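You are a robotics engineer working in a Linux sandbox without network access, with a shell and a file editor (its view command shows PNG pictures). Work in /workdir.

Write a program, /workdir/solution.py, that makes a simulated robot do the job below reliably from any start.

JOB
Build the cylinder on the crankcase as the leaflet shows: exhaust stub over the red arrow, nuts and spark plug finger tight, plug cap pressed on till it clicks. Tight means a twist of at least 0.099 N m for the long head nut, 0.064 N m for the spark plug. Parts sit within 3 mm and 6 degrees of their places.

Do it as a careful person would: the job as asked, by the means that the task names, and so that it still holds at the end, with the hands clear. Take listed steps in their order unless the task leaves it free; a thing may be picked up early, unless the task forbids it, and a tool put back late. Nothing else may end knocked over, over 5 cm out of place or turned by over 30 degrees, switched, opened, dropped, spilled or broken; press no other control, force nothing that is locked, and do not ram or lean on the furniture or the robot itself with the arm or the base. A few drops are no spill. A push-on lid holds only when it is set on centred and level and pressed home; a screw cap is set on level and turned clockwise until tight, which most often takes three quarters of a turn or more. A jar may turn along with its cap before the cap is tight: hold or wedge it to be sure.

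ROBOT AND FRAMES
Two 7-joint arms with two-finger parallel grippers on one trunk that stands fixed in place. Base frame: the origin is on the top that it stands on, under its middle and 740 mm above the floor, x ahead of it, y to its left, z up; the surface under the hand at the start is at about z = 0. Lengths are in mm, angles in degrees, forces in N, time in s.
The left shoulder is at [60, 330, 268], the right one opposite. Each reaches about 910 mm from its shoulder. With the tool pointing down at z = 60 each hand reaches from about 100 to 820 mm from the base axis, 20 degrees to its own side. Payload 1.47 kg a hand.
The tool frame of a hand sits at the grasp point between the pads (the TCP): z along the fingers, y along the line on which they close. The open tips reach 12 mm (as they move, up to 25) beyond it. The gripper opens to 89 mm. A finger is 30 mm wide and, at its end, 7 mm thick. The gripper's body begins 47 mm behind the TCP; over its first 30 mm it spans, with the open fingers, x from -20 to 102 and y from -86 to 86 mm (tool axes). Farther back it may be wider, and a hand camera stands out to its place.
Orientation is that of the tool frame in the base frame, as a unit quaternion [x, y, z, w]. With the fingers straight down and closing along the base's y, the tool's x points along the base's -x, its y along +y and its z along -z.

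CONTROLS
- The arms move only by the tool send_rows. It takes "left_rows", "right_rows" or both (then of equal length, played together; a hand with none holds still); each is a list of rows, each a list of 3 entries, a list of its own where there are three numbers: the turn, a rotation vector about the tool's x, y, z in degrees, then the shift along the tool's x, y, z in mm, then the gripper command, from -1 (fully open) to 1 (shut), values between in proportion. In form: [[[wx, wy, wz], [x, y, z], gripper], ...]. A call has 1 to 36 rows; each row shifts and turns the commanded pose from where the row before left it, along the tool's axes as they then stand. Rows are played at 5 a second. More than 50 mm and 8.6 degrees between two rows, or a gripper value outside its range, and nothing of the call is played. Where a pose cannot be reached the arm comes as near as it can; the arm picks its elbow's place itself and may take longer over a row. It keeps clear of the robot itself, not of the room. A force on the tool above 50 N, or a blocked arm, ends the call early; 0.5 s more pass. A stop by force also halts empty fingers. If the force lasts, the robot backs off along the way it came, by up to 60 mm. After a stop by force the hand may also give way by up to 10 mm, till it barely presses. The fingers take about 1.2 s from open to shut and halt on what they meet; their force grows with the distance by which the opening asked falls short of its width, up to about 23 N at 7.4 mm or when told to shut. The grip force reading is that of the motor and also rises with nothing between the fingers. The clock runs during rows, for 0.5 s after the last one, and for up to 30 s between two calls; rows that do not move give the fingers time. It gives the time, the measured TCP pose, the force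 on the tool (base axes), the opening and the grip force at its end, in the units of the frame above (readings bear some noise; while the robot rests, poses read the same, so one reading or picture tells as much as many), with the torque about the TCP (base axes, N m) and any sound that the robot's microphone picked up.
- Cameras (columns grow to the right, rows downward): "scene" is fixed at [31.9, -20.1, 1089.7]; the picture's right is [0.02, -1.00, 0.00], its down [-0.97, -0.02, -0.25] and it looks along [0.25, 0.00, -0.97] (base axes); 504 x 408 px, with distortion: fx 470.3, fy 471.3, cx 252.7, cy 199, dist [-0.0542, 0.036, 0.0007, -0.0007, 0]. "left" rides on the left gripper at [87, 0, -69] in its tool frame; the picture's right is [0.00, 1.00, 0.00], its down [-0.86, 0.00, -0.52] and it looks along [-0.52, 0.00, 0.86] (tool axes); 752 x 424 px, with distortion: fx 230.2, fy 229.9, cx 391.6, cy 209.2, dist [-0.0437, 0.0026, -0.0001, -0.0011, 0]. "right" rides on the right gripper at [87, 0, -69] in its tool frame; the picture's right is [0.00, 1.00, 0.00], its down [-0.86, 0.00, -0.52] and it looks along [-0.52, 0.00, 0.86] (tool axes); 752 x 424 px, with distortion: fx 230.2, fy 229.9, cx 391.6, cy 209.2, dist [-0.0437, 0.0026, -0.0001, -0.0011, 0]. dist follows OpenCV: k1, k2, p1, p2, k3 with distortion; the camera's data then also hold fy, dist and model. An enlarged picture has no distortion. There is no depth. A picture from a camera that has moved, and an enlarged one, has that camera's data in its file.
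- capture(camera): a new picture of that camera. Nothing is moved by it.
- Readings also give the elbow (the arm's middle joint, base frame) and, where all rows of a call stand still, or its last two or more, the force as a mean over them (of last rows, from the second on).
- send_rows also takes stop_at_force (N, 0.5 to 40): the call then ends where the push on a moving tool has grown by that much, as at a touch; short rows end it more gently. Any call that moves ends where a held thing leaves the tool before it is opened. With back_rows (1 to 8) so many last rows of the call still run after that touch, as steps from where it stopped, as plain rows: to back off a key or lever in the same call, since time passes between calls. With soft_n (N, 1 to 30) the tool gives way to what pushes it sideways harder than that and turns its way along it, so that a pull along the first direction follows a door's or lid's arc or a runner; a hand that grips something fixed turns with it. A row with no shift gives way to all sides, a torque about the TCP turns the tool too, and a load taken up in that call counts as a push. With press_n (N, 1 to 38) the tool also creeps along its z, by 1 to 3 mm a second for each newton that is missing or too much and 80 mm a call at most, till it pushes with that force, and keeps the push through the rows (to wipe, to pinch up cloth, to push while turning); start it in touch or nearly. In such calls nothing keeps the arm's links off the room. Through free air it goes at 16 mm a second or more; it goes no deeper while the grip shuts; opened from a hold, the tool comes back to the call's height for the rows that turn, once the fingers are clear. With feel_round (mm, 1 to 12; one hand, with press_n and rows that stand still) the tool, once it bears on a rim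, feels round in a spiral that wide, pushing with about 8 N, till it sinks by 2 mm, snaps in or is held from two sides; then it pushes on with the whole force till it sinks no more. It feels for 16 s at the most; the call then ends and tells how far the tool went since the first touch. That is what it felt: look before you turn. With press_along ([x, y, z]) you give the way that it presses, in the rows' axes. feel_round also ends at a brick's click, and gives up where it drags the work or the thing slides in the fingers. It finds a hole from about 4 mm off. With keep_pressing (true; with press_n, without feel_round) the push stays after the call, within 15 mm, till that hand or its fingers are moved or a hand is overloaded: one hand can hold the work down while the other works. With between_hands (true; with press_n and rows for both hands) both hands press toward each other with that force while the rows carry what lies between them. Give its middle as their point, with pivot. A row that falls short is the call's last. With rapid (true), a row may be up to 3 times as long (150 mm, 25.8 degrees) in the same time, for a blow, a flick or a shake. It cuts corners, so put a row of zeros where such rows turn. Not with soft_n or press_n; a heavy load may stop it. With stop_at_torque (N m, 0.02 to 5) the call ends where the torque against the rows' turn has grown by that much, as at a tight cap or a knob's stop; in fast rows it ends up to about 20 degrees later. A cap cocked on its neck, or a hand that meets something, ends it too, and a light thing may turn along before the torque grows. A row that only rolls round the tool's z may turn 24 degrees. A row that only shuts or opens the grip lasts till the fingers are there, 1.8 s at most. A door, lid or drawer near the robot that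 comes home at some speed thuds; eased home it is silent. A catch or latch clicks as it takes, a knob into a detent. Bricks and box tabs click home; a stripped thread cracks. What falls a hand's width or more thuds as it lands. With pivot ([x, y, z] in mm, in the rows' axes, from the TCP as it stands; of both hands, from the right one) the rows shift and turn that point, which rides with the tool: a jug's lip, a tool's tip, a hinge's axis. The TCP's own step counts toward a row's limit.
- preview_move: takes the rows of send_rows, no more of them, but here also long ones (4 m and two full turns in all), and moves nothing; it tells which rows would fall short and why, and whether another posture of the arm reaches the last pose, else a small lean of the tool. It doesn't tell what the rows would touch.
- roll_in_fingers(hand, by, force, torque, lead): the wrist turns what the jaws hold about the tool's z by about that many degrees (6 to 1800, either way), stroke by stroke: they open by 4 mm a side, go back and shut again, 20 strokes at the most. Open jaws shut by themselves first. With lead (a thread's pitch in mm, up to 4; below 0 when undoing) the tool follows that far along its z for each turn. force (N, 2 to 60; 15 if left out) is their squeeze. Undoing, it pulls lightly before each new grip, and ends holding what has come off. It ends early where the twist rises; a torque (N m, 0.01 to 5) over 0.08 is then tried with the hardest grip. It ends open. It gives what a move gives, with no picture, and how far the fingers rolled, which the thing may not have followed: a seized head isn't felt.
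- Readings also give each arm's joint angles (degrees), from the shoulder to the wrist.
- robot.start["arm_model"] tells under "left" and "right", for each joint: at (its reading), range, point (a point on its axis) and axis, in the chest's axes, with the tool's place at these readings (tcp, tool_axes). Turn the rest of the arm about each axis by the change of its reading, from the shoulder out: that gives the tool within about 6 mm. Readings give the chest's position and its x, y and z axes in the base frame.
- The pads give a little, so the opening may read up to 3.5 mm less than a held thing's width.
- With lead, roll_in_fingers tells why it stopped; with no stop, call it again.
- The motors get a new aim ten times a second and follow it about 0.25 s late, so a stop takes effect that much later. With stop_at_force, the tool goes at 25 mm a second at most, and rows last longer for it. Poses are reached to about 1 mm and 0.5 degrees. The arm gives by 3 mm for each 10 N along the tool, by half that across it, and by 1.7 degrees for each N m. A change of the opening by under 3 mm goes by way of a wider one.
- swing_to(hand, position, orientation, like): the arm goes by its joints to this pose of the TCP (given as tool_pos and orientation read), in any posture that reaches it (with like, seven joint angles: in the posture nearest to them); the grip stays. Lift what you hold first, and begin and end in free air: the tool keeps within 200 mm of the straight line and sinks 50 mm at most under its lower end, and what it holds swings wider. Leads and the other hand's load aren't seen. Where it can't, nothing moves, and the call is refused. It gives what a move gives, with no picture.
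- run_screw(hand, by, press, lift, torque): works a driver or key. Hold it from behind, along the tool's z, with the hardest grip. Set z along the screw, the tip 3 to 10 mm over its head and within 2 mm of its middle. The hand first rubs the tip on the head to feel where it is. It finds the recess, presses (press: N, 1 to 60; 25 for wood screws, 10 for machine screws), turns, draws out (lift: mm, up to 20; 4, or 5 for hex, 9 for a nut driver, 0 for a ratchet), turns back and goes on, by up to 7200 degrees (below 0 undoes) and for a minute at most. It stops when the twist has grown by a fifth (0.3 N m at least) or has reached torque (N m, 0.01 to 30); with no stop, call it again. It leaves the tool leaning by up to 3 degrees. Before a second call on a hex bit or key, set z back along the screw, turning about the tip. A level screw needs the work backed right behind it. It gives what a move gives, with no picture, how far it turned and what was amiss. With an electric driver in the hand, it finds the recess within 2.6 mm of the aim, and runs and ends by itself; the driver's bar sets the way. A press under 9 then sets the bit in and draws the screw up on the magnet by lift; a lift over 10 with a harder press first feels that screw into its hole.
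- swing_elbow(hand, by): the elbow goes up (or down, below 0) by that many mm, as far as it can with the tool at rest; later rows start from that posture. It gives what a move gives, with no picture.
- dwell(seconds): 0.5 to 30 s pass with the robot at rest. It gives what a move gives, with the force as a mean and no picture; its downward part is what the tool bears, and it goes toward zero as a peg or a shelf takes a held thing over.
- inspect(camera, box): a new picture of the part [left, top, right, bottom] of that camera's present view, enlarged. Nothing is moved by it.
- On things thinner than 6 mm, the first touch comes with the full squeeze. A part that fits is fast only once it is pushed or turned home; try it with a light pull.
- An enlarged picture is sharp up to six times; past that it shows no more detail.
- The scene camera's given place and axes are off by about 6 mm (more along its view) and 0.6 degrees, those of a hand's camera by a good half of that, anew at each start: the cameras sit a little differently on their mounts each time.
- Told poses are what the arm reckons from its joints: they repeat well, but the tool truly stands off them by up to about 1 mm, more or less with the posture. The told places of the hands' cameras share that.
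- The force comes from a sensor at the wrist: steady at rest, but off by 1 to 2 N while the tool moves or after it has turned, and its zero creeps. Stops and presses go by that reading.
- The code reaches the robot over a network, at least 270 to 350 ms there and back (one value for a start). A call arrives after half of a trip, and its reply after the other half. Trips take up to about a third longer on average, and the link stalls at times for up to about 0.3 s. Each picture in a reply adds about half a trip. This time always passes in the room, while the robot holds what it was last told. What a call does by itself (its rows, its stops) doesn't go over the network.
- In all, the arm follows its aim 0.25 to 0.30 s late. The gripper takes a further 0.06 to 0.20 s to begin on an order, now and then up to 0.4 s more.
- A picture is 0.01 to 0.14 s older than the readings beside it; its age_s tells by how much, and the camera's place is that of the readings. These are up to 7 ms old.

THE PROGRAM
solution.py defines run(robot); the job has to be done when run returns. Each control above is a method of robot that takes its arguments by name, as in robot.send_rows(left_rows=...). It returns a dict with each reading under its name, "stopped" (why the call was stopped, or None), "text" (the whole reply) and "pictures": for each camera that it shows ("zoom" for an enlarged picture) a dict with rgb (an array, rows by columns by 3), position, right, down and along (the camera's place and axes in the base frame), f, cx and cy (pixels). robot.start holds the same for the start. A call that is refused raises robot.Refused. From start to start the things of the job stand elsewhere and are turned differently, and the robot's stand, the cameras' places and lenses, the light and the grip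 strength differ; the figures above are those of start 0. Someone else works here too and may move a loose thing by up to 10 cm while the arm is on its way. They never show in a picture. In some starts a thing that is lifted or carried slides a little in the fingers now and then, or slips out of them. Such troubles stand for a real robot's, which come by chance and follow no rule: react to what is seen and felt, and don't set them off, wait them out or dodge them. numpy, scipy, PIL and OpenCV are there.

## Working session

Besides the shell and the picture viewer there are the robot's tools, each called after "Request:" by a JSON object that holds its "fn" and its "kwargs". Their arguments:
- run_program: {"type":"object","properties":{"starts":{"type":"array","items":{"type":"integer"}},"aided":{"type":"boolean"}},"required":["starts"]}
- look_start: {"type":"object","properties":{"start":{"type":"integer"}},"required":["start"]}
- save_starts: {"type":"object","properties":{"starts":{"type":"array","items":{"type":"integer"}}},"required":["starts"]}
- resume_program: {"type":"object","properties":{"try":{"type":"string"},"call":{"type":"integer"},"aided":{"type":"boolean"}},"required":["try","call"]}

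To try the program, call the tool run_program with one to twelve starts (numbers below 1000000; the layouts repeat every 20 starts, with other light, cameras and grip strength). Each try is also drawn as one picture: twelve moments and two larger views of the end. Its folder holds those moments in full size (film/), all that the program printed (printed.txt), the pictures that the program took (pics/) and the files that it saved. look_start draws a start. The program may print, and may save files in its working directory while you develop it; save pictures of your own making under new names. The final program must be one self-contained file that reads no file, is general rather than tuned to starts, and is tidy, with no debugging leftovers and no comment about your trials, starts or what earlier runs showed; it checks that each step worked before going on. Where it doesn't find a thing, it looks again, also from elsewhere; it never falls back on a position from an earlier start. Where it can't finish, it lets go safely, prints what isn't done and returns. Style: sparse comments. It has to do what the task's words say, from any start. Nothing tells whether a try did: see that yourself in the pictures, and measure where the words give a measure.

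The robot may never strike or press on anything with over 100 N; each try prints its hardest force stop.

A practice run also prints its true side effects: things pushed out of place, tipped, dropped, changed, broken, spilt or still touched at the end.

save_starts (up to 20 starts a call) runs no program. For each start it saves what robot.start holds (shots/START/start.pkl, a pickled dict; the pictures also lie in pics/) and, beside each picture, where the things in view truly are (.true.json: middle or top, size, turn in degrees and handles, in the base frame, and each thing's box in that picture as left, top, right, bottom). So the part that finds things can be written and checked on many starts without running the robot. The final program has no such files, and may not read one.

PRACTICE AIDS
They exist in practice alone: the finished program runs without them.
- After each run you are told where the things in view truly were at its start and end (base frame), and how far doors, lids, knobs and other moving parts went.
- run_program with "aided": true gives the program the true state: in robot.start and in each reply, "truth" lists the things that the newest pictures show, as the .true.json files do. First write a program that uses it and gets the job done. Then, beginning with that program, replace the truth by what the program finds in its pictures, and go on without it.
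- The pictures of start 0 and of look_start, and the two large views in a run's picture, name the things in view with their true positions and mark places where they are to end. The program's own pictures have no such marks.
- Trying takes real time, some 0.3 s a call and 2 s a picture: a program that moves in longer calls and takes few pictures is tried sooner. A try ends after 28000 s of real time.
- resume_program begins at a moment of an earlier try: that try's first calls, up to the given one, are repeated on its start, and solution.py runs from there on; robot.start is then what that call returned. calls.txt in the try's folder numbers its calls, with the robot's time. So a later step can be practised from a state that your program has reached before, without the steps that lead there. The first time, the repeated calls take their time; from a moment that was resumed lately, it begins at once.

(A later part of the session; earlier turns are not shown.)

```bash
cd /workdir && cat src/80_job.py | head -520
```

```text
# The job.

PITCH, STROKE, SCRAPE, SQUEEZE = 1.25, 300, 2.0, 6


class Job:
    def __init__(self, robot):
        self.robot = robot
        self.arms = [Arm(robot, 'left'), Arm(robot, 'right')]
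        self.active, self.scene = self.arms[0], None

    def use(self, arm):
        """One arm works while the other waits, turned to the rear."""
        if arm is not self.active:
            self.rise()
            for mover, T in ((self.active, self.active.beside), (self.active, self.active.behind),
                             (arm, arm.beside), (arm, arm.lookout)):
                mover.swing(T)
            self.active = arm
            self.anchor()

    def anchor(self):
        """The scene takes its place from what the working arm has seen, and its turn from both."""
        cases = [arm.case for arm in self.arms if arm.case is not None]
        if len(cases) == 2:
            self.scene.anchor(placed(between(*cases, 0.5), self.active.case[:3, 3]))

    def rise(self):
        if self.active.place[2] < 330:
            self.travel(self.active, hand_down([370, self.active.outward * 210, 340], 0))

    def travel(self, arm, goal):
        self.use(arm)
        arm.move(*route(self.scene, arm, goal))
        arm.raise_elbow()

    # Looking.

    def survey(self):
        left, right = self.arms
        right.swing(right.beside)
        right.swing(right.behind)
        left.swing(left.lookout)
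        views = []
        for arm in left, right:
            self.use(arm)
            arm.send([arm.row()])
            wide = arm.picture()
            arm.balance = wide.balance = white_balance(wide.rgb)
            self.gauge_camera(arm, self.scene.case if self.scene else self.find_crankcase(arm, wide))
            self.scene = self.scene or Scene(arm.case)
            self.anchor()
            arm.move(*arm.arc(arm.aim, arm.lookout))
            views.append(arm.picture())
            self.scene.leaflet = LEAFLET.at(find_leaflet(views, self.scene.case)).plain()
            self.scene.scan(views[-1], arm.look)
        self.search(lambda: not any(self.scene.missing(kind) > 0 for kind in STEPS), self.viewpoints()[2:])

    def find_crankcase(self, arm, wide):
        for place in [370, 0, 400], [300, -150, 400], None:
            for point in wide.spots('green', 170, PLATE_TOP, Shape())[:3]:
                guesses = [pose([*point[:2], 0], Z * yaw) for yaw in range(-90, 90, 6)]
                score, T = locate(wide, CRANKCASE, guesses, 64, 4, FLAT, 2)
                T = refine(wide, CRANKCASE, T, FREE)
                if match(wide, CRANKCASE, T) > LIKELY:
                    return pose([*T[:2, 3], 0], Z * heading(T[:3, 0]))
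            if place:
                arm.move(hand_down(place, 0))
                wide = arm.picture()
        raise Trouble('the crankcase was not found')

    def gauge_camera(self, arm, case):
        """Looks at the crankcase from three sides, which tells its place and how the camera sits."""
        for turns in (-105, 0, 105), (130, 25, -80), (-130, -25, 80):
            views = []
            for turn in turns:
                T = hand_down(apply(case, 240 * Z), heading(case[:3, 3] - arm.shoulder) + arm.outward * turn)
                arm.move(*arm.arc(arm.aim, T), T, T)
                views.append(arm.look(apply(case, 105 * Z), 95))
            mount, case, miss = calibrate(views, case)
            if miss < 1.2:
                arm.mount, arm.case = mount, case
                return
        raise Trouble('the views of the crankcase do not agree')

    def relocate(self, arm):
        """The board lies loose, so the crankcase may have been nudged."""
        self.travel(arm, hand_down(apply(arm.case, 280 * Z), heading(arm.case[:3, 3] - arm.shoulder)))
        view, shape = arm.look(apply(arm.case, 105 * Z), 105), PLATE + self.scene.built
        score, T = locate(view, shape, [arm.case @ spin(Z, yaw) for yaw in (0, 3, -3)], 16, 2)
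        if score > max(0.3, match(view, shape, arm.case) + 0.1):
            nudge = T @ inv(arm.case)
            for either in self.arms:
                either.case = nudge @ either.case
            self.anchor()

    def viewpoints(self):
        stands = (390, 210, 0), (260, 90, 0), (270, 130, -130), (330, 400, 0), (470, 60, 60)
        arms = sorted(self.arms, key=lambda arm: arm is not self.active)
        views = [[(arm, hand_down([x, arm.outward * y, 400 if k == 0 else 350], arm.outward * facing))
                  for k, (x, y, facing) in enumerate(stands)] for arm in arms]
        return [views[0][0], views[1][0], *views[0][1:], *views[1][1:]]

    def search(self, found, viewpoints):
        for arm, T in viewpoints:
            if found():
                return
            self.use(arm)
            arm.set_opening(OPEN)
            self.travel(arm, T)
            self.scene.scan(arm.picture(), arm.look)

    def choose(self, kind):
        scene = self.scene
        self.search(lambda: scene.missing(kind) <= 0, self.viewpoints())
        if not scene.loose(kind):
            scene.parts = []
            self.search(lambda: not any(scene.missing(other) > 0 for other in STEPS), self.viewpoints())
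        if not scene.loose(kind):
            raise Missing(f'a {kind.name} was not found')
        part = min(scene.loose(kind), key=lambda p: (p.tries, kind.lies(p.pose), norm(p.centre - self.active.place)))
        part.tries += 1
        return part

    def sight(self, arm, part):
        view = arm.look(part.centre, part.kind.radius + 16)
        view.cover += self.scene.engine
        score, T = self.scene.recognise(view, part.kind, part.centre, part.pose)
        if score < part.kind.likely - 0.05:
            self.scene.parts.remove(part)
            raise Trouble(f'the {part.kind.name} is not where it was seen')
        part.pose = T
        return view, T

    def examine(self, arm, part):
        """Looks at the part from close by, and from a second place where one view leaves doubt."""
        kind, scene = part.kind, self.scene
        view, T = self.sight(arm, part)
        if kind is barrel and stub_shows(view, T) < 0.5:
            self.travel(arm, hand_down([*part.centre[:2], 300], heading(arm.aim[:3, 0])) @ pose(-40 * X))
            _, U = self.sight(arm, part)
            part.pose = min((T @ spin(Z, yaw) for yaw in range(0, 360, 90)), key=lambda V: apart(U, V)[1])
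        elif kind.lies(T) or (kind.lying and len(scene.levels(T[:3, 3], 15)) > 1):
            things, hand = scene.things(), np.vstack(hand_points(round(arm.gap), 10))
            sides = [arm.aim @ pose(Y * way) for way in (70, -70, 40, -40)]
            self.travel(arm, max(sides, key=lambda S: things.clearance(apply(S, hand), 40)
                                 - 100 * (free_posture(scene, arm, S) is None) + apart(S, arm.aim)[0] / 2))
            part.pose = scene.triangulated(kind, *zip((view, T), self.sight(arm, part)))

    def gauge_hold(self, arm):
        """Sees how the part sits in the fingers."""
        kind = arm.load.kind
        arm.check_hold()
        view = arm.look(apply(arm.tool @ arm.held, kind.middle), kind.radius + 8)
        T, axes = arm.tool @ arm.held, pointed(arm.tool, -Z)[:3, :3]
        loose = FREE if kind.large else kind.slack((9, 9, 9, 0.001, 9, 9))
        firm = refine(view, kind.shape, T, loose if kind.large else kind.slack(FLAT), 1.5, axes)
        score = match(view, kind.shape, firm)
        fits = [refine(view, kind.shape, firm, loose, 1.5, axes)]
        if score < SURE:
            centre = apply(T, kind.middle)
            swept = [sweep(view, kind.shape, kind.centred(spin(axes[:, 1], tip) @ T, centre), 12, 1.5, axes.T[::2])
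                     for tip in range(-32, 33, 8)]
            swept.sort(key=lambda found: -found[0])
            fits += [refine(view, kind.shape, U, loose, 2, axes) for _, U in swept[:3]]
        slid, U = best_of((match(view, kind.shape, U), U) for U in fits)
        if max(score, slid) > 0.4:
            arm.held = inv(arm.tool) @ (U if slid > score + 0.1 else firm)

    def seen_at(self, arm, kind, seat, play=0):
        """Whether the part shows on its seat, or no more than play above it."""
        goal = arm.case @ seat
        view = arm.look(apply(goal, kind.middle), kind.radius + 12)
        view.cover += self.scene.engine
        slack = kind.slack(FREE if kind.large else (1, 1, 0.001, 0.001, 0.001, 30))
        yaws = range(0, 60, 15) if kind.period == 60 else [0]
        guesses = [goal @ pose(Z * lift, Z * yaw) for yaw in yaws for lift in range(0, play + 1, 2)]
        score, T = locate(view, kind.shape, guesses, 1, 1, slack, 2)
        marks = kind.skin if kind.large else kind.middle[None]
        miss = np.linalg.norm(apply(T, marks) - apply(goal, marks), axis=1).max()
        return score > kind.likely - 0.15 and miss < play + (2.5 if kind.large else 2)

    def check(self, arm, kind, seat, play=0):
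        """Looks at the seat from three sides."""
        place = self.over(kind, seat)
        for turn in -100, 20, 130:
            self.travel(arm, hand_down(place, heading(place - arm.shoulder) + turn))
            if self.seen_at(arm, kind, seat, play):
                return True
        return False

    def over(self, kind, seat):
        top = max(self.scene.top, seat[2, 3] + kind.height)
        return apply(self.scene.case, [*seat[:2, 3], top + 45])

    # Taking and putting down.

    def approach(self, part, seat):
        """Ends over the part, with a grasp planned from a close look."""
        examined, changeover = 0, 14
        for _ in range(10):
            plan = plan_grasp(self.scene, self.arms, self.active, part, seat, changeover)
            arm, hover = plan.arm, plan.way[0]
            if arm is not self.active:
                self.use(arm)
                examined, changeover = 0, 2 * changeover
                continue
            settled = examined > 1 or (examined and near(hover, arm.aim, 100, 50))
            arm.set_opening(plan.grip.opening)
            if not (settled and near(hover, arm.aim, 6, 4)):
                self.scene.failed.append((arm, plan.way[-1], 80))
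                self.travel(arm, hover)
                self.scene.failed.pop()
            if settled:
                return plan
            self.examine(arm, part)
            examined += 1
        raise Trouble(f'no grasp was found for the {part.kind.name}')

    def grasp(self, part, plan):
        kind, arm, grip, (hover, above, T) = part.kind, plan.arm, plan.grip, plan.way
        arm.way_out = above, hover
        self.scene.parts.remove(part)
        went = arm.feel(above, force=4) and arm.feel(shifted(T, arm.lag), force=4)
        if not went and apart(arm.tool, T)[0] > (5.5 if kind.lying else 2.5):
            self.scene.failed += [(either, T, 80) for either in self.arms]
            raise Trouble(f'the fingers met something on their way to the {kind.name}')
        if grip.use == 'scoop':
            # The tips reach farther as they shut, and have to scrape the surface when they get to the part.
            arm.feel(*(shifted(arm.aim, -Z * depth) for depth in range(8)), force=3)
            arm.move(shifted(arm.aim, Z * (T[2, 2] * (tip_reach(grip.opening) - tip_reach(grip.width)) - SCRAPE)))
        elif went and apart(arm.tool, T)[0] > 1:
            arm.feel(shifted(T, arm.lag), force=4)
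        arm.open_to(grip.width - SQUEEZE if grip.use == 'scoop' else 0)
        arm.held = inv(arm.tool) @ part.pose
        arm.held[1] = inv(grip.hand)[1]
        arm.held[:3, :3] = inv(grip.hand)[:3, :3]
        if not (kind.pinch.width if grip.use == 'shift' else grip.width) - 2.6 < arm.gap < grip.width + 2.6:
            self.scene.failed.append((arm, T, 25))
            raise Trouble(f'the fingers missed the {kind.name}')
        arm.load, arm.width = part, arm.gap
        arm.withdraw()
        arm.check_hold()

    def put_down(self, arm, goal):
        part, T = arm.load, goal @ inv(arm.held)
        opening = min(OPEN, round(arm.width) + 9)
        hover = way_in(T, opening)[0]
        rise = ABOVE_ALL - apply(goal, part.kind.skin)[:, 2].min()
        self.travel(arm, shifted(T, Z * max(rise, hover[2, 3] - T[2, 3])))
        arm.way_out = arm.aim,
        for force in 3, 10:
            if arm.place[2] > T[2, 3] + 6:
                arm.feel(shifted(T, -1.5 * Z), force=force)
        arm.check_hold()
        part.pose = shifted(goal, Z * (self.scene.levels(goal[:3, 3], 0)[0] + rise - ABOVE_ALL))
        if part.kind.reversible and tilt_of(goal) > 150:
            part.pose = part.pose @ pose(2 * part.kind.middle, 180 * X)
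        self.scene.parts.append(part)
        arm.load, arm.way_out = None, way_in(arm.aim, opening)[1::-1]
        arm.open_to(opening)
        arm.withdraw()

    def make_room(self, part):
        """Moves the part's nearest neighbour out of the way."""
        gaps = {other: norm(other.centre - part.centre) - other.kind.girth - other.kind.height
                for other in self.scene.parts if other is not part and not other.kind.thin}
        for other in sorted((other for other in gaps if gaps[other] < 60), key=gaps.get):
            try:
                plan = self.approach(other, None)
            except HemmedIn:
                continue
            self.grasp(other, plan)
            self.put_down(plan.arm, plan.goal)
            return True
        return False

    def take(self, kind, seat):
        """Ends with a part in a hand, held so that it can go on its seat."""
        part = self.choose(kind)
        for _ in range(6):
            if abs(self.active.joints[2]) > 45:
                self.rise()
                self.active.swing(self.active.lookout)
            try:
                plan = self.approach(part, seat)
            except HemmedIn:
                if any(other.tries < part.tries for other in self.scene.loose(kind)):
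                    raise
                if self.make_room(part):
                    continue
                self.scene.margin, self.scene.barred = max(-1.5, self.scene.margin - 0.8), []
                raise
            self.grasp(part, plan)
            if plan.grip.use == 'fit':
                return plan.arm, plan.goal
            self.put_down(plan.arm, plan.goal)
        raise Trouble(f'the {kind.name} would not stand')

    def recover(self):
        """Draws the hand back, and puts down what it holds."""
        arm = self.active
        if arm.load and not arm.holding():
            arm.load = None
        if not arm.load and OPEN * (1 - arm.grip) / 2 < max(arm.gap - 1.5, 1):
            arm.open_to(arm.gap + 7)
        if arm.way_out:
            arm.feel(*arm.way_out, force=15)
            arm.way_out = ()
        if arm.load:
            part = arm.load
            grip = Grip(inv(arm.held), round(arm.width), min(OPEN, round(arm.width) + 9), 0,
                        'shift' if part.kind.lies(part.pose) else 'stand')
            _, goal = spot_for(self.scene, self.scene.things(), arm, part, grip, self.scene.free_spots(part))
            self.put_down(arm, part.pose if goal is None else goal)

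    # Fitting.

    def lower(self, arm, goal):
        """Guides the held part down over its studs, or into its hole, and feels round where it catches."""
        kind = arm.load.kind
        mouth, through, end, force = kind.fitting

        def at(height, offset=0):
            return shifted(placed(goal, [*goal[:2, 3], height]), offset) @ inv(arm.held)

        def foot():
            return (arm.tool @ arm.held)[2, 3]

        top = self.scene.top + 20
        self.travel(arm, at(top))
        for reach in 3, 4, 6:
            self.gauge_hold(arm)
            arm.way_out = at(top),
            arm.feel(at(top - 6), at(mouth + 5), force=force)
            offset = arm.lag
            for _ in range(3):
                heights = [z for z in mouth + np.arange(2.4, -3, -0.8) if end < z < foot() + 0.5] + [end]
                went = arm.feel(*(at(z, offset) for z in heights), force=force)
                arm.check_hold()
                caught = foot()
                if kind is base_gasket and foot() > through:
                    offset = arm.lag
                    continue
                if kind in THREADS or not (went or foot() < through):
                    arm.push(4, 3, feel_round=reach)
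                    arm.check_hold()
                if foot() < through:
                    return arm.feel(at(foot(), arm.lag), force=force) if kind is base_gasket else None
                if foot() > caught - 2:
                    break
                offset = (arm.aim - at(foot()))[:3, 3]
            arm.withdraw()
        raise Trouble(f'the {kind.name} would not go on')

    def square_gasket(self):
        """Shuts the fingers on the sides of the deck, so that a gasket lying on the dowels drops over them."""
        for turn in 0, 90, 0, 90:
            ways = [(arm, way_in(arm.case @ spin(Z, turn + side) @ pinching([-14, 0, DECK + 4], 0, lean, 80), OPEN))
                    for arm in sorted(self.arms, key=lambda other: other is not self.active)
                    for side in (0, 180) for lean in (50, 58)]
            grip, things = Grip(None, 80, OPEN, 0, 'square'), self.scene.things(engine=False)
            costs = [risk(self.scene, things, arm, grip, way) + 20 * (arm is not self.active) for arm, way in ways]
            if min(costs) < np.inf:
                arm, (hover, above, T) = ways[np.argmin(costs)]
                self.use(arm)
                arm.set_opening(OPEN)
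                self.travel(arm, hover)
                arm.way_out = above, hover
                if arm.feel(above, T, force=4):
                    arm.open_to(0)
                    arm.open_to(OPEN)
                arm.withdraw()
                if self.seen_at(arm, base_gasket, base_gasket.seats[0]):
                    return

    def spin_down(self, arm, kind, goal):
        """Runs the part most of the way down its thread, in long strokes."""
        axis, width = pose(goal[:3, 3]), kind.pinch.width
        first = 60 + (150 - arm.wound) % 60
        arm.move(*(axis @ pose(-Z * share, -Z * first * share) @ inv(axis) @ arm.aim
                   for share in np.linspace(0, 1, int(first / 8) + 2)[1:]))
        arm.load = None
        arm.set_opening(width + 8)
        height = max(goal[2, 3] + THREADS[kind].hold + tip_reach(width), arm.aim[2, 3] - 2)
        centred = hand_down([*goal[:2, 3], height], heading(arm.aim[:3, 0]))
        rows, back = [arm.row()] + arm.rows([centred], 4), 60 * round((arm.wound + 150) / 60)
        arm.way_out = shifted(centred, 45 * Z),
        for _ in range(THREADS[kind].strokes):
            rows += [arm.row(-Z * back / 13)] * 13
            arm.set_opening(0)
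            arm.send(rows + [arm.row()])
            if abs(arm.gap - width) > 2.6:
                raise Trouble(f'the {kind.name} left its thread')
            if not arm.send([arm.row(Z * STROKE / 13, Z * PITCH * STROKE / 360 / 13)] * 13, stop_at_torque=0.09):
                break
            arm.set_opening(width + 8)
            rows, back = [arm.row(), arm.row(shift=-Z * PITCH * STROKE / 360)], STROKE

    def tighten(self, arm, kind):
        """Turns the part until the wrist has felt the full twist twice in a row."""
        felt = 0
        for _ in range(6):
            reply = arm.read(self.robot.roll_in_fingers(hand=arm.side, by=1800, lead=PITCH,
                                                        torque=THREADS[kind].torque))
            arm.aim, arm.way_out = arm.tool, (shifted(arm.tool, 45 * Z),)
            arm.set_opening(arm.gap)
            felt = felt + 1 if 'torque asked' in (reply['stopped'] or '') else 0
            if felt == 2:
                return
        raise Trouble(f'the {kind.name} did not come tight')

    def clicked(self):
        return any(arm.heard_click for arm in self.arms)

    def press_cap(self, arm):
        """Presses on the cap with the fingertips."""
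        arm.open_to(0)
        arm.way_out = arm.aim,
        arm.feel(placed(arm.aim, apply(arm.case @ cap.seats[0], Z * (cap.height + tip_reach(0) - 3))), force=4)
        arm.push(12, 25)
        arm.withdraw()
        arm.open_to(40)

    def fit(self, kind, seat):
        arm, goal = self.take(kind, seat)
        self.lower(arm, goal)
        if kind in THREADS:
            self.spin_down(arm, kind, goal)
            self.tighten(arm, kind)
            return
        for way in 8, 13:
            if kind is cap and not self.clicked():
                arm.send(arm.rows([shifted(arm.aim, -Z * depth) for depth in (way, way, way, 2)], 1.5))
        arm.load = None
        arm.open_to(kind.pinch.openings[-1])

    def resume(self, kind, seat):
        """After a mishap, goes on with a part that has stayed on its guide; tells whether there is one."""
        self.recover()
        self.relocate(self.active)
        self.search(lambda: self.scene.missing(kind) <= 0, self.viewpoints())
        arm = self.active
        if self.scene.missing(kind) <= 0 or not self.check(arm, kind, seat, play=8):
            return False
        if kind in THREADS:
            arm.open_to(kind.pinch.width + 12)
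            arm.way_out = arm.aim,
            hold = apply(arm.case @ seat, Z * (THREADS[kind].hold + tip_reach(kind.pinch.width)))
            if not arm.feel(placed(arm.aim, hold), force=5):
                raise Trouble(f'the fingers met something on their way to the {kind.name}')
            self.tighten(arm, kind)
        return True

    def finish(self, kind, seat):
        arm = self.active
        arm.way_out = placed(arm.aim, [*arm.aim[:2, 3], self.over(kind, seat)[2]]),
        arm.withdraw()
        if kind is cap and not self.clicked():
            self.press_cap(arm)
            if not self.clicked():
                raise Trouble('the plug cap did not click')
        if kind is base_gasket and not self.seen_at(arm, kind, seat):
            self.square_gasket()
        if not (self.seen_at(self.active, kind, seat) or self.check(self.active, kind, seat)):
            raise Trouble(f'the {kind.name} is not on its seat')
        self.scene.add(kind, seat)

    def step(self, kind, seat):
        self.scene.margin = MARGIN
        for arm in self.arms:
            arm.heard_click = False
        for attempt in range(9):
            try:
                if not (attempt and self.resume(kind, seat)):
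                    self.fit(kind, seat)
                self.finish(kind, seat)
                return
            except (Trouble, self.robot.Refused) as trouble:
                print(f'{trouble}; trying again')
        raise Trouble(f'the {kind.name} could not be fitted')

    def build(self):
        self.survey()
        for kind in STEPS:
            for seat in kind.seats:
                self.step(kind, seat)


def run(robot):
    job = Job(robot)
    try:
        job.build()
        print('The cylinder is built.')
    except (Trouble, Missing, robot.Refused) as trouble:
        done = job.scene.done if job.scene else []
        rest = [f'{len(kind.seats) - done.count(kind)} x {kind.name}' for kind in STEPS
                if done.count(kind) < len(kind.seats)]
        print(f'Stopped: {trouble}. Not done: {", ".join(rest)}.')
    try:
        if job.scene:
            job.recover()
            job.rise()
    except (Trouble, robot.Refused) as trouble:
        print(f'The hand could not be drawn back: {trouble}.')
```

```bash
cd /workdir && cat src/40_arm.py src/50_parts.py
```

```text
# The arms.

OPEN, WRIST, FOLDED = 88.8, 247.0, 175.0


def tip_reach(gap):
    return np.sqrt(55 ** 2 - (gap / 2 - 9) ** 2) - 30


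@lru_cache(None)
def hand_boxes(gap):
    """The finger boxes and the body boxes of a hand, in its tool frame."""
    y, tip = gap / 2, tip_reach(gap)
    knuckle_y = np.interp(gap, [0, 45, OPEN], [53, 73, 87])
    knuckle_z = np.interp(gap, [0, 45, OPEN], [-34, -44, -60])
    side = [(-15, 15, y, y + 7, tip - 38, tip), (-8, 8, y + 7, y + 13.5, tip - 50, tip - 8),
            (-14, 14, y + 2, y + 20, -50, tip - 38), (-8, 8, y + 13, y + 36, -70, tip - 50),
            (-8, 8, 40, knuckle_y, -90, knuckle_z)]
    both = [b for s in side for b in (s, (s[0], s[1], -s[3], -s[2], s[4], s[5]))]
    return both[:4], both[4:] + [(-25, 25, -51, 51, -80, -46), (-37, 37, -51, 51, -190, -80),
                                 (-58, -30, -20, 20, -120, -78), (74, 114, -14, 14, -102, -61),
                                 (30, 90, -6, 6, -120, -82)]


@lru_cache(None)
def hand_shape(gap):
    fingers, body = hand_boxes(gap)
    return sum((box(*b).plain() for b in fingers + body[:7]), Shape())


@lru_cache(None)
def hand_points(gap, step=4):
    def skin(limits, spacing):
        low, high = np.array(limits[::2]), np.array(limits[1::2])
        grid = lattice(*(np.linspace(a, b, int((b - a) / spacing) + 2) for a, b in zip(low, high)))
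        return grid[((grid == low) | (grid == high)).any(-1)]

    fingers, body = hand_boxes(gap)
    return np.vstack([skin(b, step) for b in fingers]), np.vstack([skin(b, step + 8) for b in body])


class Trouble(Exception):
    """A step did not go as planned."""


class HemmedIn(Trouble):
    """There is no room to grasp a part."""


class Missing(Exception):
    """A part is nowhere to be seen."""


class Arm:
    def __init__(self, robot, side):
        self.robot, self.side = robot, side
        start = robot.start
        model = start['arm_model'][side]
        chest = pose(start['chest position'])
        chest[:3, :3] = np.array(start['chest axes']).T
        self.heard_click = False
        self.read(start)
        self.aim, self.grip = self.tool, -1.0
        self.zero, self.limits = np.array(model['at']), np.array(model['range']).T
        self.limits[1, 3] = FOLDED
        self.pivots = apply(chest, model['point'])
        self.axes = unit(np.array(model['axis']) @ chest[:3, :3].T)
        self.zero_tool = placed(self.tool, apply(chest, model['tcp']))
        self.shoulder = self.pivots[0]
        self.outward = np.sign(self.shoulder[1])
        self.lens = start['pictures'][side]
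        self.camera = inv(self.tool) @ camera_pose(self.lens)
        self.mount, self.balance = np.eye(4), np.ones(3)
        self.case = self.load = self.held = self.width = None
        self.way_out = ()
        self.lookout = hand_down([390, self.outward * 210, 400], 0)
        self.beside = hand_down([200, self.outward * 550, 480], self.outward * 30)
        self.behind = hand_down([-260, self.outward * 447, 540], self.outward * 160)

    def read(self, reply):
        self.tool = pose(reply[self.side + '_tool_pos'])
        self.tool[:3, :3] = Rotation.from_quat(reply[self.side + '_orientation']).as_matrix()
        self.gap = reply[self.side + '_finger_gap']
        self.joints = np.array(reply[self.side + '_joint angles'])
        self.reply = reply
        self.heard_click |= any(line.startswith('heard') and ('snap' in line or 'click' in line)
                                for line in reply['text'].splitlines())
        return reply

    @property
    def place(self):
        return self.tool[:3, 3]

    @property
    def lag(self):
        return (self.aim - self.tool)[:3, 3]

    @property
    def wound(self):
        """How far the last joint is turned clockwise, seen along the fingers."""
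        return self.joints[6] * np.sign(self.axes[6] @ self.zero_tool[:3, 2])

    def forward(self, joints):
        T, pivots, axes = np.eye(4), [], []
        turns = Rotation.from_rotvec(self.axes * np.radians(joints - self.zero)[:, None]).as_matrix()
        for R, pivot, axis in zip(turns, self.pivots, self.axes):
            pivots.append(apply(T, pivot))
            axes.append(T[:3, :3] @ axis)
            T = T @ np.vstack([np.c_[R, pivot - R @ pivot], [0, 0, 0, 1]])
        return T @ self.zero_tool, np.array(pivots), np.array(axes)

    def ease(self, joints):
        """One where all joints are well off their limits, zero where one is at its limit."""
        spare = np.r_[np.minimum(joints - self.limits[0], self.limits[1] - joints), joints[3] - 32, joints[5] - 2]
        return min(1, *spare / [10, 10, 10, 4, 10, 10, 14, 10, 10])

    def posture(self, T, ease=0):
        """Joint angles for T with the elbow up, or None if that is out of reach."""
        wrist = apply(T, -WRIST * Z) - self.shoulder
        joints = np.array([heading(wrist) * self.axes[0, 2], -10, 0, 130, 0, 60, 0])
        now, _, axes = self.forward(joints)
        joints[6] = np.degrees(np.arctan2(np.cross(now[:3, 0], T[:3, 0]) @ axes[6], now[:3, 0] @ T[:3, 0]))
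        for _ in range(30):
            now, pivots, axes = self.forward(joints)
            miss = np.r_[(T - now)[:3, 3], 200 * np.radians(turn_of(T @ inv(now)))]
            if norm(miss) < 0.3:
                joints[6] = wrap(joints[6])
                return joints if self.ease(joints) >= ease else None
            J = np.vstack([np.cross(axes, now[:3, 3] - pivots).T, 200 * axes.T])
            J[:, 2] = 0
            step = np.degrees(np.linalg.solve(J.T @ J + 20 * np.eye(7), J.T @ miss))
            joints += step * min(1, 20 / np.abs(step).max())
        return None

    def limbs(self, joints):
        """Points along the middle of the forearm and the wrist."""
        T, pivots, _ = self.forward(joints)
        knots = [pivots[3], pivots[5], apply(T, -WRIST * Z), apply(T, -190 * Z)]
        return np.vstack([np.linspace(a, b, 6) for a, b in zip(knots, knots[1:])])

    def polar(self, T):
        """Radius, height and bearing about the shoulder; the wrist's bearing, its roll and its lean."""
        out = T[:3, 3] - self.shoulder
        upright = pointed(T, -Z)
        away = heading(apply(T, -WRIST * Z) - self.shoulder)
        return np.r_[norm(out[:2]), out[2], heading(out), away, wrap(heading(upright[:3, 0]) - away),
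                     turn_of(T @ inv(upright))]

    def roll(self, T):
        return self.polar(T)[4]

    def arc(self, A, B):
        """Poses from A to B round the shoulder; the wrist rolls on its own, which leaves the elbow in place."""
        a, b = self.polar(A), self.polar(B)
        turn = np.hypot(b[3] - a[3], norm((b - a)[5:]))
        length = np.hypot(norm((b - a)[:2]), max(a[0], b[0]) * np.radians(b[2] - a[2]))
        way = np.linspace(a, b, int(max(length / 44, turn / 8.2)) + 2)
        rolls, half = np.linspace(a[4], b[4], int(abs(b[4] - a[4]) / 23) + 2), len(way) // 2
        steps = ([(q, a[4]) for q in way[:half]] + [(way[half], roll) for roll in rolls]
                 + [(q, b[4]) for q in way[half + 1:]])
        return [pose(self.shoulder + apply(spin(Z, q[2]), [q[0], 0, q[1]]), q[5:]) @ hand_down(0, q[3] + roll)
                for q, roll in steps]

    def rows(self, poses, step=45):
        rows = []
        for A, B in zip([self.aim, *poses], poses):
            only_rolls = np.allclose(A[:, 2:], B[:, 2:], 0, 1e-8)
            way = stepped([A, B], step, 23.5 if only_rolls else 8.4)
            changes = [inv(C) @ D for C, D in zip(way, way[1:])]
            rows += [self.row(turn_of(change), change[:3, 3]) for change in changes]
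        return rows

    def row(self, turn=(0, 0, 0), shift=(0, 0, 0)):
        return [[round(float(v), 4) for v in turn], [round(float(v), 4) for v in shift], self.grip]

    def send(self, rows, **options):
        """Plays the rows; tells whether they ran to their end."""
        for k in range(0, len(rows), 36):
            reply = self.read(self.robot.send_rows(**{self.side + '_rows': rows[k:k + 36]}, **options))
            for turn, shift, _ in rows[k:k + 36]:
                self.aim = self.aim @ pose(shift, turn)
            distance, angle = apart(self.aim, self.tool)
            if reply['stopped'] or 'out of reach' in reply['text'] or 'press_n' in options or distance > 6 or angle > 3:
                self.aim = self.tool
                return False
        return True

    def reaches(self, way, opening):
        """Whether the robot would let the hand go down this way."""
        high = [placed(T, [*T[:2, 3], 270]) for T in (self.aim, way[0])]
        poses = [self.aim, *self.arc(*high)[:-1:3], *way]
        changes = [inv(A) @ B for A, B in zip(poses, poses[1:])]
        rows = [self.row(turn_of(change), change[:3, 3])[:2] + [1 - 2 * opening / OPEN] for change in changes]
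        text = self.robot.preview_move(**{self.side + '_rows': rows})['text']
        return all(int(row) <= len(rows) - len(way) for row in re.findall(r'\d+', text.split('(')[0]))

    def move(self, *poses, step=45):
        if not self.send(self.rows(poses + poses[-1:], step)):
            raise Trouble(f'the {self.side} arm did not get there ({self.reply["stopped"] or "out of reach"})')

    def feel(self, *poses, force):
        """Moves gently; tells whether it got there without a touch."""
        return self.send(self.rows(poses, 4.9), stop_at_force=force)

    def push(self, rows, force, **options):
        self.send([self.row()] * rows, press_n=force, press_along=(-self.aim[2, :3]).tolist(), **options)

    def withdraw(self):
        self.move(*self.way_out, step=20)
        self.way_out = ()

    def holding(self):
        return min(self.width, self.load.kind.pinch.width) - 3.5 < self.gap < self.width + 3.5

    def check_hold(self):
        if not self.holding():
            raise Trouble(f'the {self.load.kind.name} slipped from the fingers')

    def set_opening(self, gap):
        self.grip = float(np.clip(1 - 2 * gap / OPEN, -1, 1))

    def open_to(self, gap):
        self.set_opening(gap)
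        self.send([self.row()] * 2)

    def swing(self, T):
        self.read(self.robot.swing_to(hand=self.side, position=T[:3, 3].tolist(),
                                      orientation=Rotation.from_matrix(T[:3, :3]).as_quat().tolist(),
                                      like=self.posture(T).tolist()))
        self.aim = self.tool

    def raise_elbow(self):
        upright = self.posture(self.aim)
        sag = 0 if upright is None else (self.forward(upright)[1] - self.forward(self.joints)[1])[3, 2]
        if sag > 25:
            self.read(self.robot.swing_elbow(hand=self.side, by=float(sag)))

    def picture(self, frame=(140, 0, 640, 282)):
        zoom = self.robot.inspect(camera=self.side, box=[int(round(v)) for v in frame])['pictures']['zoom']
        self.tool = camera_pose(zoom) @ inv(self.camera)
        return View(zoom, self.mount, hand_shape(round(self.gap)).at(self.tool), self.balance)

    def look(self, point, radius):
        """An enlarged picture of what lies within radius of the point."""
        local = apply(inv(self.tool @ self.camera @ self.mount), point)
        depth = max(local[2], 20)
        flat = local[:2] / depth
        size = np.array(self.lens['rgb'].shape[1::-1])
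        share = self.lens['f'] * radius / depth * np.hypot(1, flat[1]) / size[1]
        half = size * np.clip(share, 1 / 12, 1 / 2)
        flat *= 1 + self.lens['dist'][0] * min(flat @ flat, 4)
        middle = np.clip(self.lens['f'] * flat + [self.lens['cx'], self.lens['cy']], half, size - half)
        return self.picture(np.r_[middle - half, middle + half])


# The kinds of parts: how each looks, is held and goes on.

Grip = namedtuple('Grip', 'hand width opening cost use')
Pinch = namedtuple('Pinch', 'offset heights width openings turns')
Lying = namedtuple('Lying', 'height tilts station width')
Thread = namedtuple('Thread', 'hold strokes torque')
Fitting = namedtuple('Fitting', 'mouth through end force')


def pinching(point, facing, lean, width, aside=0):
    """The tool pose with the fingertips at the point, shifted aside along their edge."""
    return hand_down(point, facing, lean) @ pose([aside, 0, -tip_reach(width)])


class Kind:
    """fitting gives the heights of the part's foot where it meets its guide, is on it and is let go."""

    def __init__(self, name, shape, cue, period, places, level, fitting, pinch, lying=None):
        self.name, self.shape, self.cue, self.period = name, shape, cue, period
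        self.seats = [pose([x, y, level]) for x, y in places]
        self.fitting, self.pinch, self.lying = fitting, pinch, lying
        corners = shape.corners()
        self.height = round(corners[:, 2].max() + corners[:, 2].min(), 1)
        self.middle = Z * self.height / 2
        self.girth = np.linalg.norm(corners[:, :2], axis=1).max()
        self.radius = np.linalg.norm(corners - self.middle, axis=1).max()
        self.large, self.thin, self.reversible = self.girth > 30, self.height < 2, self.height < 21
        self.likely = 0.65 if self.thin else 0.45
        section = cv2.approxPolyDP(cv2.convexHull(np.float32(corners[:, :2])), 0.5, True)[:, 0].astype(float)
        self.hull = prism(section, 0, self.height).plain()
        rim = np.vstack([np.linspace(a, b, int(norm(b - a) / 12) + 1, endpoint=False)
                         for a, b in zip(section, np.roll(section, -1, 0))])
        self.skin = np.vstack([np.c_[rim, np.full(len(rim), z)] for z in np.linspace(0, self.height, 4)])

    def slack(self, slack):
        return slack if self.period else slack[:5] + (0.001,)

    def centred(self, T, centre):
        return placed(T, centre) @ pose(-self.middle)

    def attitudes(self):
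        """The ways in which it may rest, as (turns, height of its middle)."""
        period = 90 if self.period == 360 else self.period
        yield [spin(Z, yaw) for yaw in np.arange(0, period or 1, 7.5 if self.large else 15)], self.height / 2
        if self.lying:
            yaws = range(0, 180, 15) if self.reversible else range(0, 360, 10)
            for tilt in self.lying.tilts:
                yield ([spin(Z, yaw) @ spin(X, tilt) for yaw in yaws],
                       self.lying.height + max(0, np.cos(np.radians(tilt))) * self.height / 3)

    def lies(self, T):
        return self.lying is not None and tilt_of(T) > 35

    def grips(self, T):
        """Ways to hold it at T: fit for its seat, to stand it up, only to shift it, or to scoop it up."""
        return [*self.side_grips(T), *self.end_grips(T)] if self.lies(T) else self.standing_grips + self.scoops

    @cached_property
    def standing_grips(self):
        offset, heights, width, openings, turns = self.pinch
        leans = (0, 20, -20, -30, 35, -37, 45) if self.lying else (0, 10, -10, 20, -20, 28, -28, 38)
        stances = [(lean, 3 * np.sign(lean) + 0.22 * lean, (40 + abs(lean) / 5) * bool(lean)) for lean in leans]
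        if not self.large:
            stances += [(0, 9, 18), (0, -9, 18), (0, 12, 25), (0, -12, 25)]
        if self.lying:
            stances += [(15, -9, 55), (-15, 9, 55), (-20, 5, 55), (-24, 0, 55)]
        if self.thin:
            stances += [(30, 14, 55), (-30, -14, 55)]
        grips = []
        for lean, aside, awkward in stances:
            use = 'stand' if abs(lean) > (0 if self.lying else 28) else 'fit'
            for turn, side, height, opening in product(ROUND if lean and self.lying else turns,
                                                       (90, -90) if offset else [0], heights, openings):
                hand = spin(Z, turn) @ pinching([offset, 0, height], side, lean, width, aside)
                cost = awkward + 4 * heights.index(height) + 3 * openings.index(opening) + 8 * (turn not in turns)
                grips.append(Grip(hand, width, opening, cost, use))
        return grips

    @cached_property
    def scoops(self):
        """The pads end short of the fingertips; only their corners get at a thin part that lies flat."""
        _, _, width, openings, turns = self.pinch
        return [Grip(pinching(Z * height, turn, lean, width, 15 * np.sign(lean)), width, openings[0],
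                     70 + 2 * abs(abs(lean) - 45) + 10 * height, 'scoop')
                for turn, lean, height in product(turns, SCOOP, (0, 1.5)) if self.thin]

    def side_grips(self, T):
        width, station = self.lying.width, self.lying.station - self.height / 2
        for end, depth, spare, slide in product((1, -1), (7.5, 5.5, 4.3), (14, 7), (0, 1, -1, 1.5, -1.5, 2, -2)):
            axis, below = end * T[:3, 2], apply(T, self.middle) - depth * Z
            cost = (7.5 - depth) * 2 + (14 - spare) / 2 + 12 * abs(slide)
            uses = [('shift', lean) for lean in (0, 18, -18, 35)]
            if end > 0 or self.reversible:
                uses += [('stand', lean) for lean in (-20, -25, -30, -35, 50, 60, 67)]
            for use, lean in uses:
                along = station * (use == 'stand' if self.reversible else end)
                along += depth / np.tan(np.radians(2 * abs(lean))) + 4 * slide if lean else 9.5 * slide
                hand = pinching(below + along * axis, heading(axis) + 180 * (lean > 0), lean, width, 15 * np.sign(lean))
                yield Grip(inv(T) @ hand, width, width + spare, cost + 5 * (lean > 0) + 60 * (use == 'shift'), use)

    def end_grips(self, T):
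        """From end to end or, for a short part, from corner to corner."""
        turns = range(0, 360, 18 if self.reversible else 180) if abs(T[2, 2]) < 0.2 else ()
        for turn, lean, spare, slide in product(turns, (0, 20, -20, -30, -37, 35, 50), (14, 7), (0, 1, -1, 1.5)):
            width = round(np.abs(spin(Z, turn)[0, :2]) @ [self.height, self.lying.width])
            aside = 8 * slide if lean == 0 else np.sign(lean) * (3 + 4 * slide) + 0.2 * lean
            overhang = (15 - np.sign(lean) * aside) * np.sin(np.radians(abs(lean)))
            below = apply(T, self.middle) + Z * (1.8 + overhang - self.lying.height)
            hand = pinching(below, heading(T[:3, 2]) + 90 + turn, lean, width, aside)
            cost = 66 + abs(lean) / 5 + (14 - spare) / 2 + 8 * abs(slide) + abs(wrap(turn, 180)) / 6
            if turn % 180 != 90 and overhang < 5:
                yield Grip(inv(T) @ hand, width, width + spare, cost, 'shift')


class Part:
    def __init__(self, kind, T):
        self.kind, self.pose, self.tries = kind, T, 0

    @property
    def centre(self):
        return apply(self.pose, self.kind.middle)


SCOOP = 45, 55, 35, -35
MIDDLE, ROUND = [(0, 0)], range(0, 360, 15)
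dowel = Kind('dowel', DOWEL, 'dark', 0, STUDS[:2], 65, Fitting(STUD_TOP, 135, 104, 5),
             Pinch(0, (4, 7), 10.8, (24, 17), ROUND), Lying(5.4, [90], 9, 10.8))
base_gasket = Kind('base gasket', BASE_GASKET, 'green', 90, MIDDLE, 72, Fitting(STUD_TOP, 150, 121, 3.5),
                   Pinch(0, (-4.5, -2.8), 80, (OPEN,), range(0, 360, 90)))
barrel = Kind('barrel', BARREL, 'pale', 360, MIDDLE, 73, Fitting(STUD_TOP, 75.5, 71, 12),
              Pinch(30, (44,), 30, (42, 37), range(0, 360, 90)))
head_gasket = Kind('head gasket', HEAD_GASKET, 'copper', 90, MIDDLE, 139, Fitting(STUD_TOP, 155, 144, 3),
                   Pinch(0, (-4.5, -2.8), 62, (74, 68), range(0, 360, 90)))
head = Kind('head', HEAD, 'pale', 180, MIDDLE, 140, Fitting(STUD_TOP, 142.5, 138.5, 10),
            Pinch(29, (14.5,), 28, (38, 34), (0, 180)))
washer = Kind('washer', WASHER, 'pale', 0, STUDS, 164, Fitting(STUD_TOP, 172, 168.5, 2.5),
              Pinch(0, (-4, -2.8), 16, (28, 22), ROUND))
nut = Kind('nut', NUT, 'brass', 60, STUDS, 165.6, Fitting(STUD_TOP, 174.7, 170, 4),
           Pinch(0, (6, 11), 12.8, (27, 20), range(0, 360, 60)), Lying(6.5, [90], 14, 14.8))
plug = Kind('spark plug', PLUG, 'pale', 60, MIDDLE, 141, Fitting(152, 150, 145, 5),
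            Pinch(0, (32,), 12, (28, 20), ROUND), Lying(9, [99, 74], 24, 22.5))
cap = Kind('plug cap', CAP, 'red', 0, MIDDLE, 168.5, Fitting(195, 175, 166, 5),
           Pinch(0, (24,), 19.6, (35, 28), ROUND), Lying(10, [90, 68], 31, 19.6))
STEPS = dowel, base_gasket, barrel, head_gasket, head, washer, nut, plug, cap
THREADS = {nut: Thread(11, 6, 0.15), plug: Thread(37, 5, 0.1)}
```

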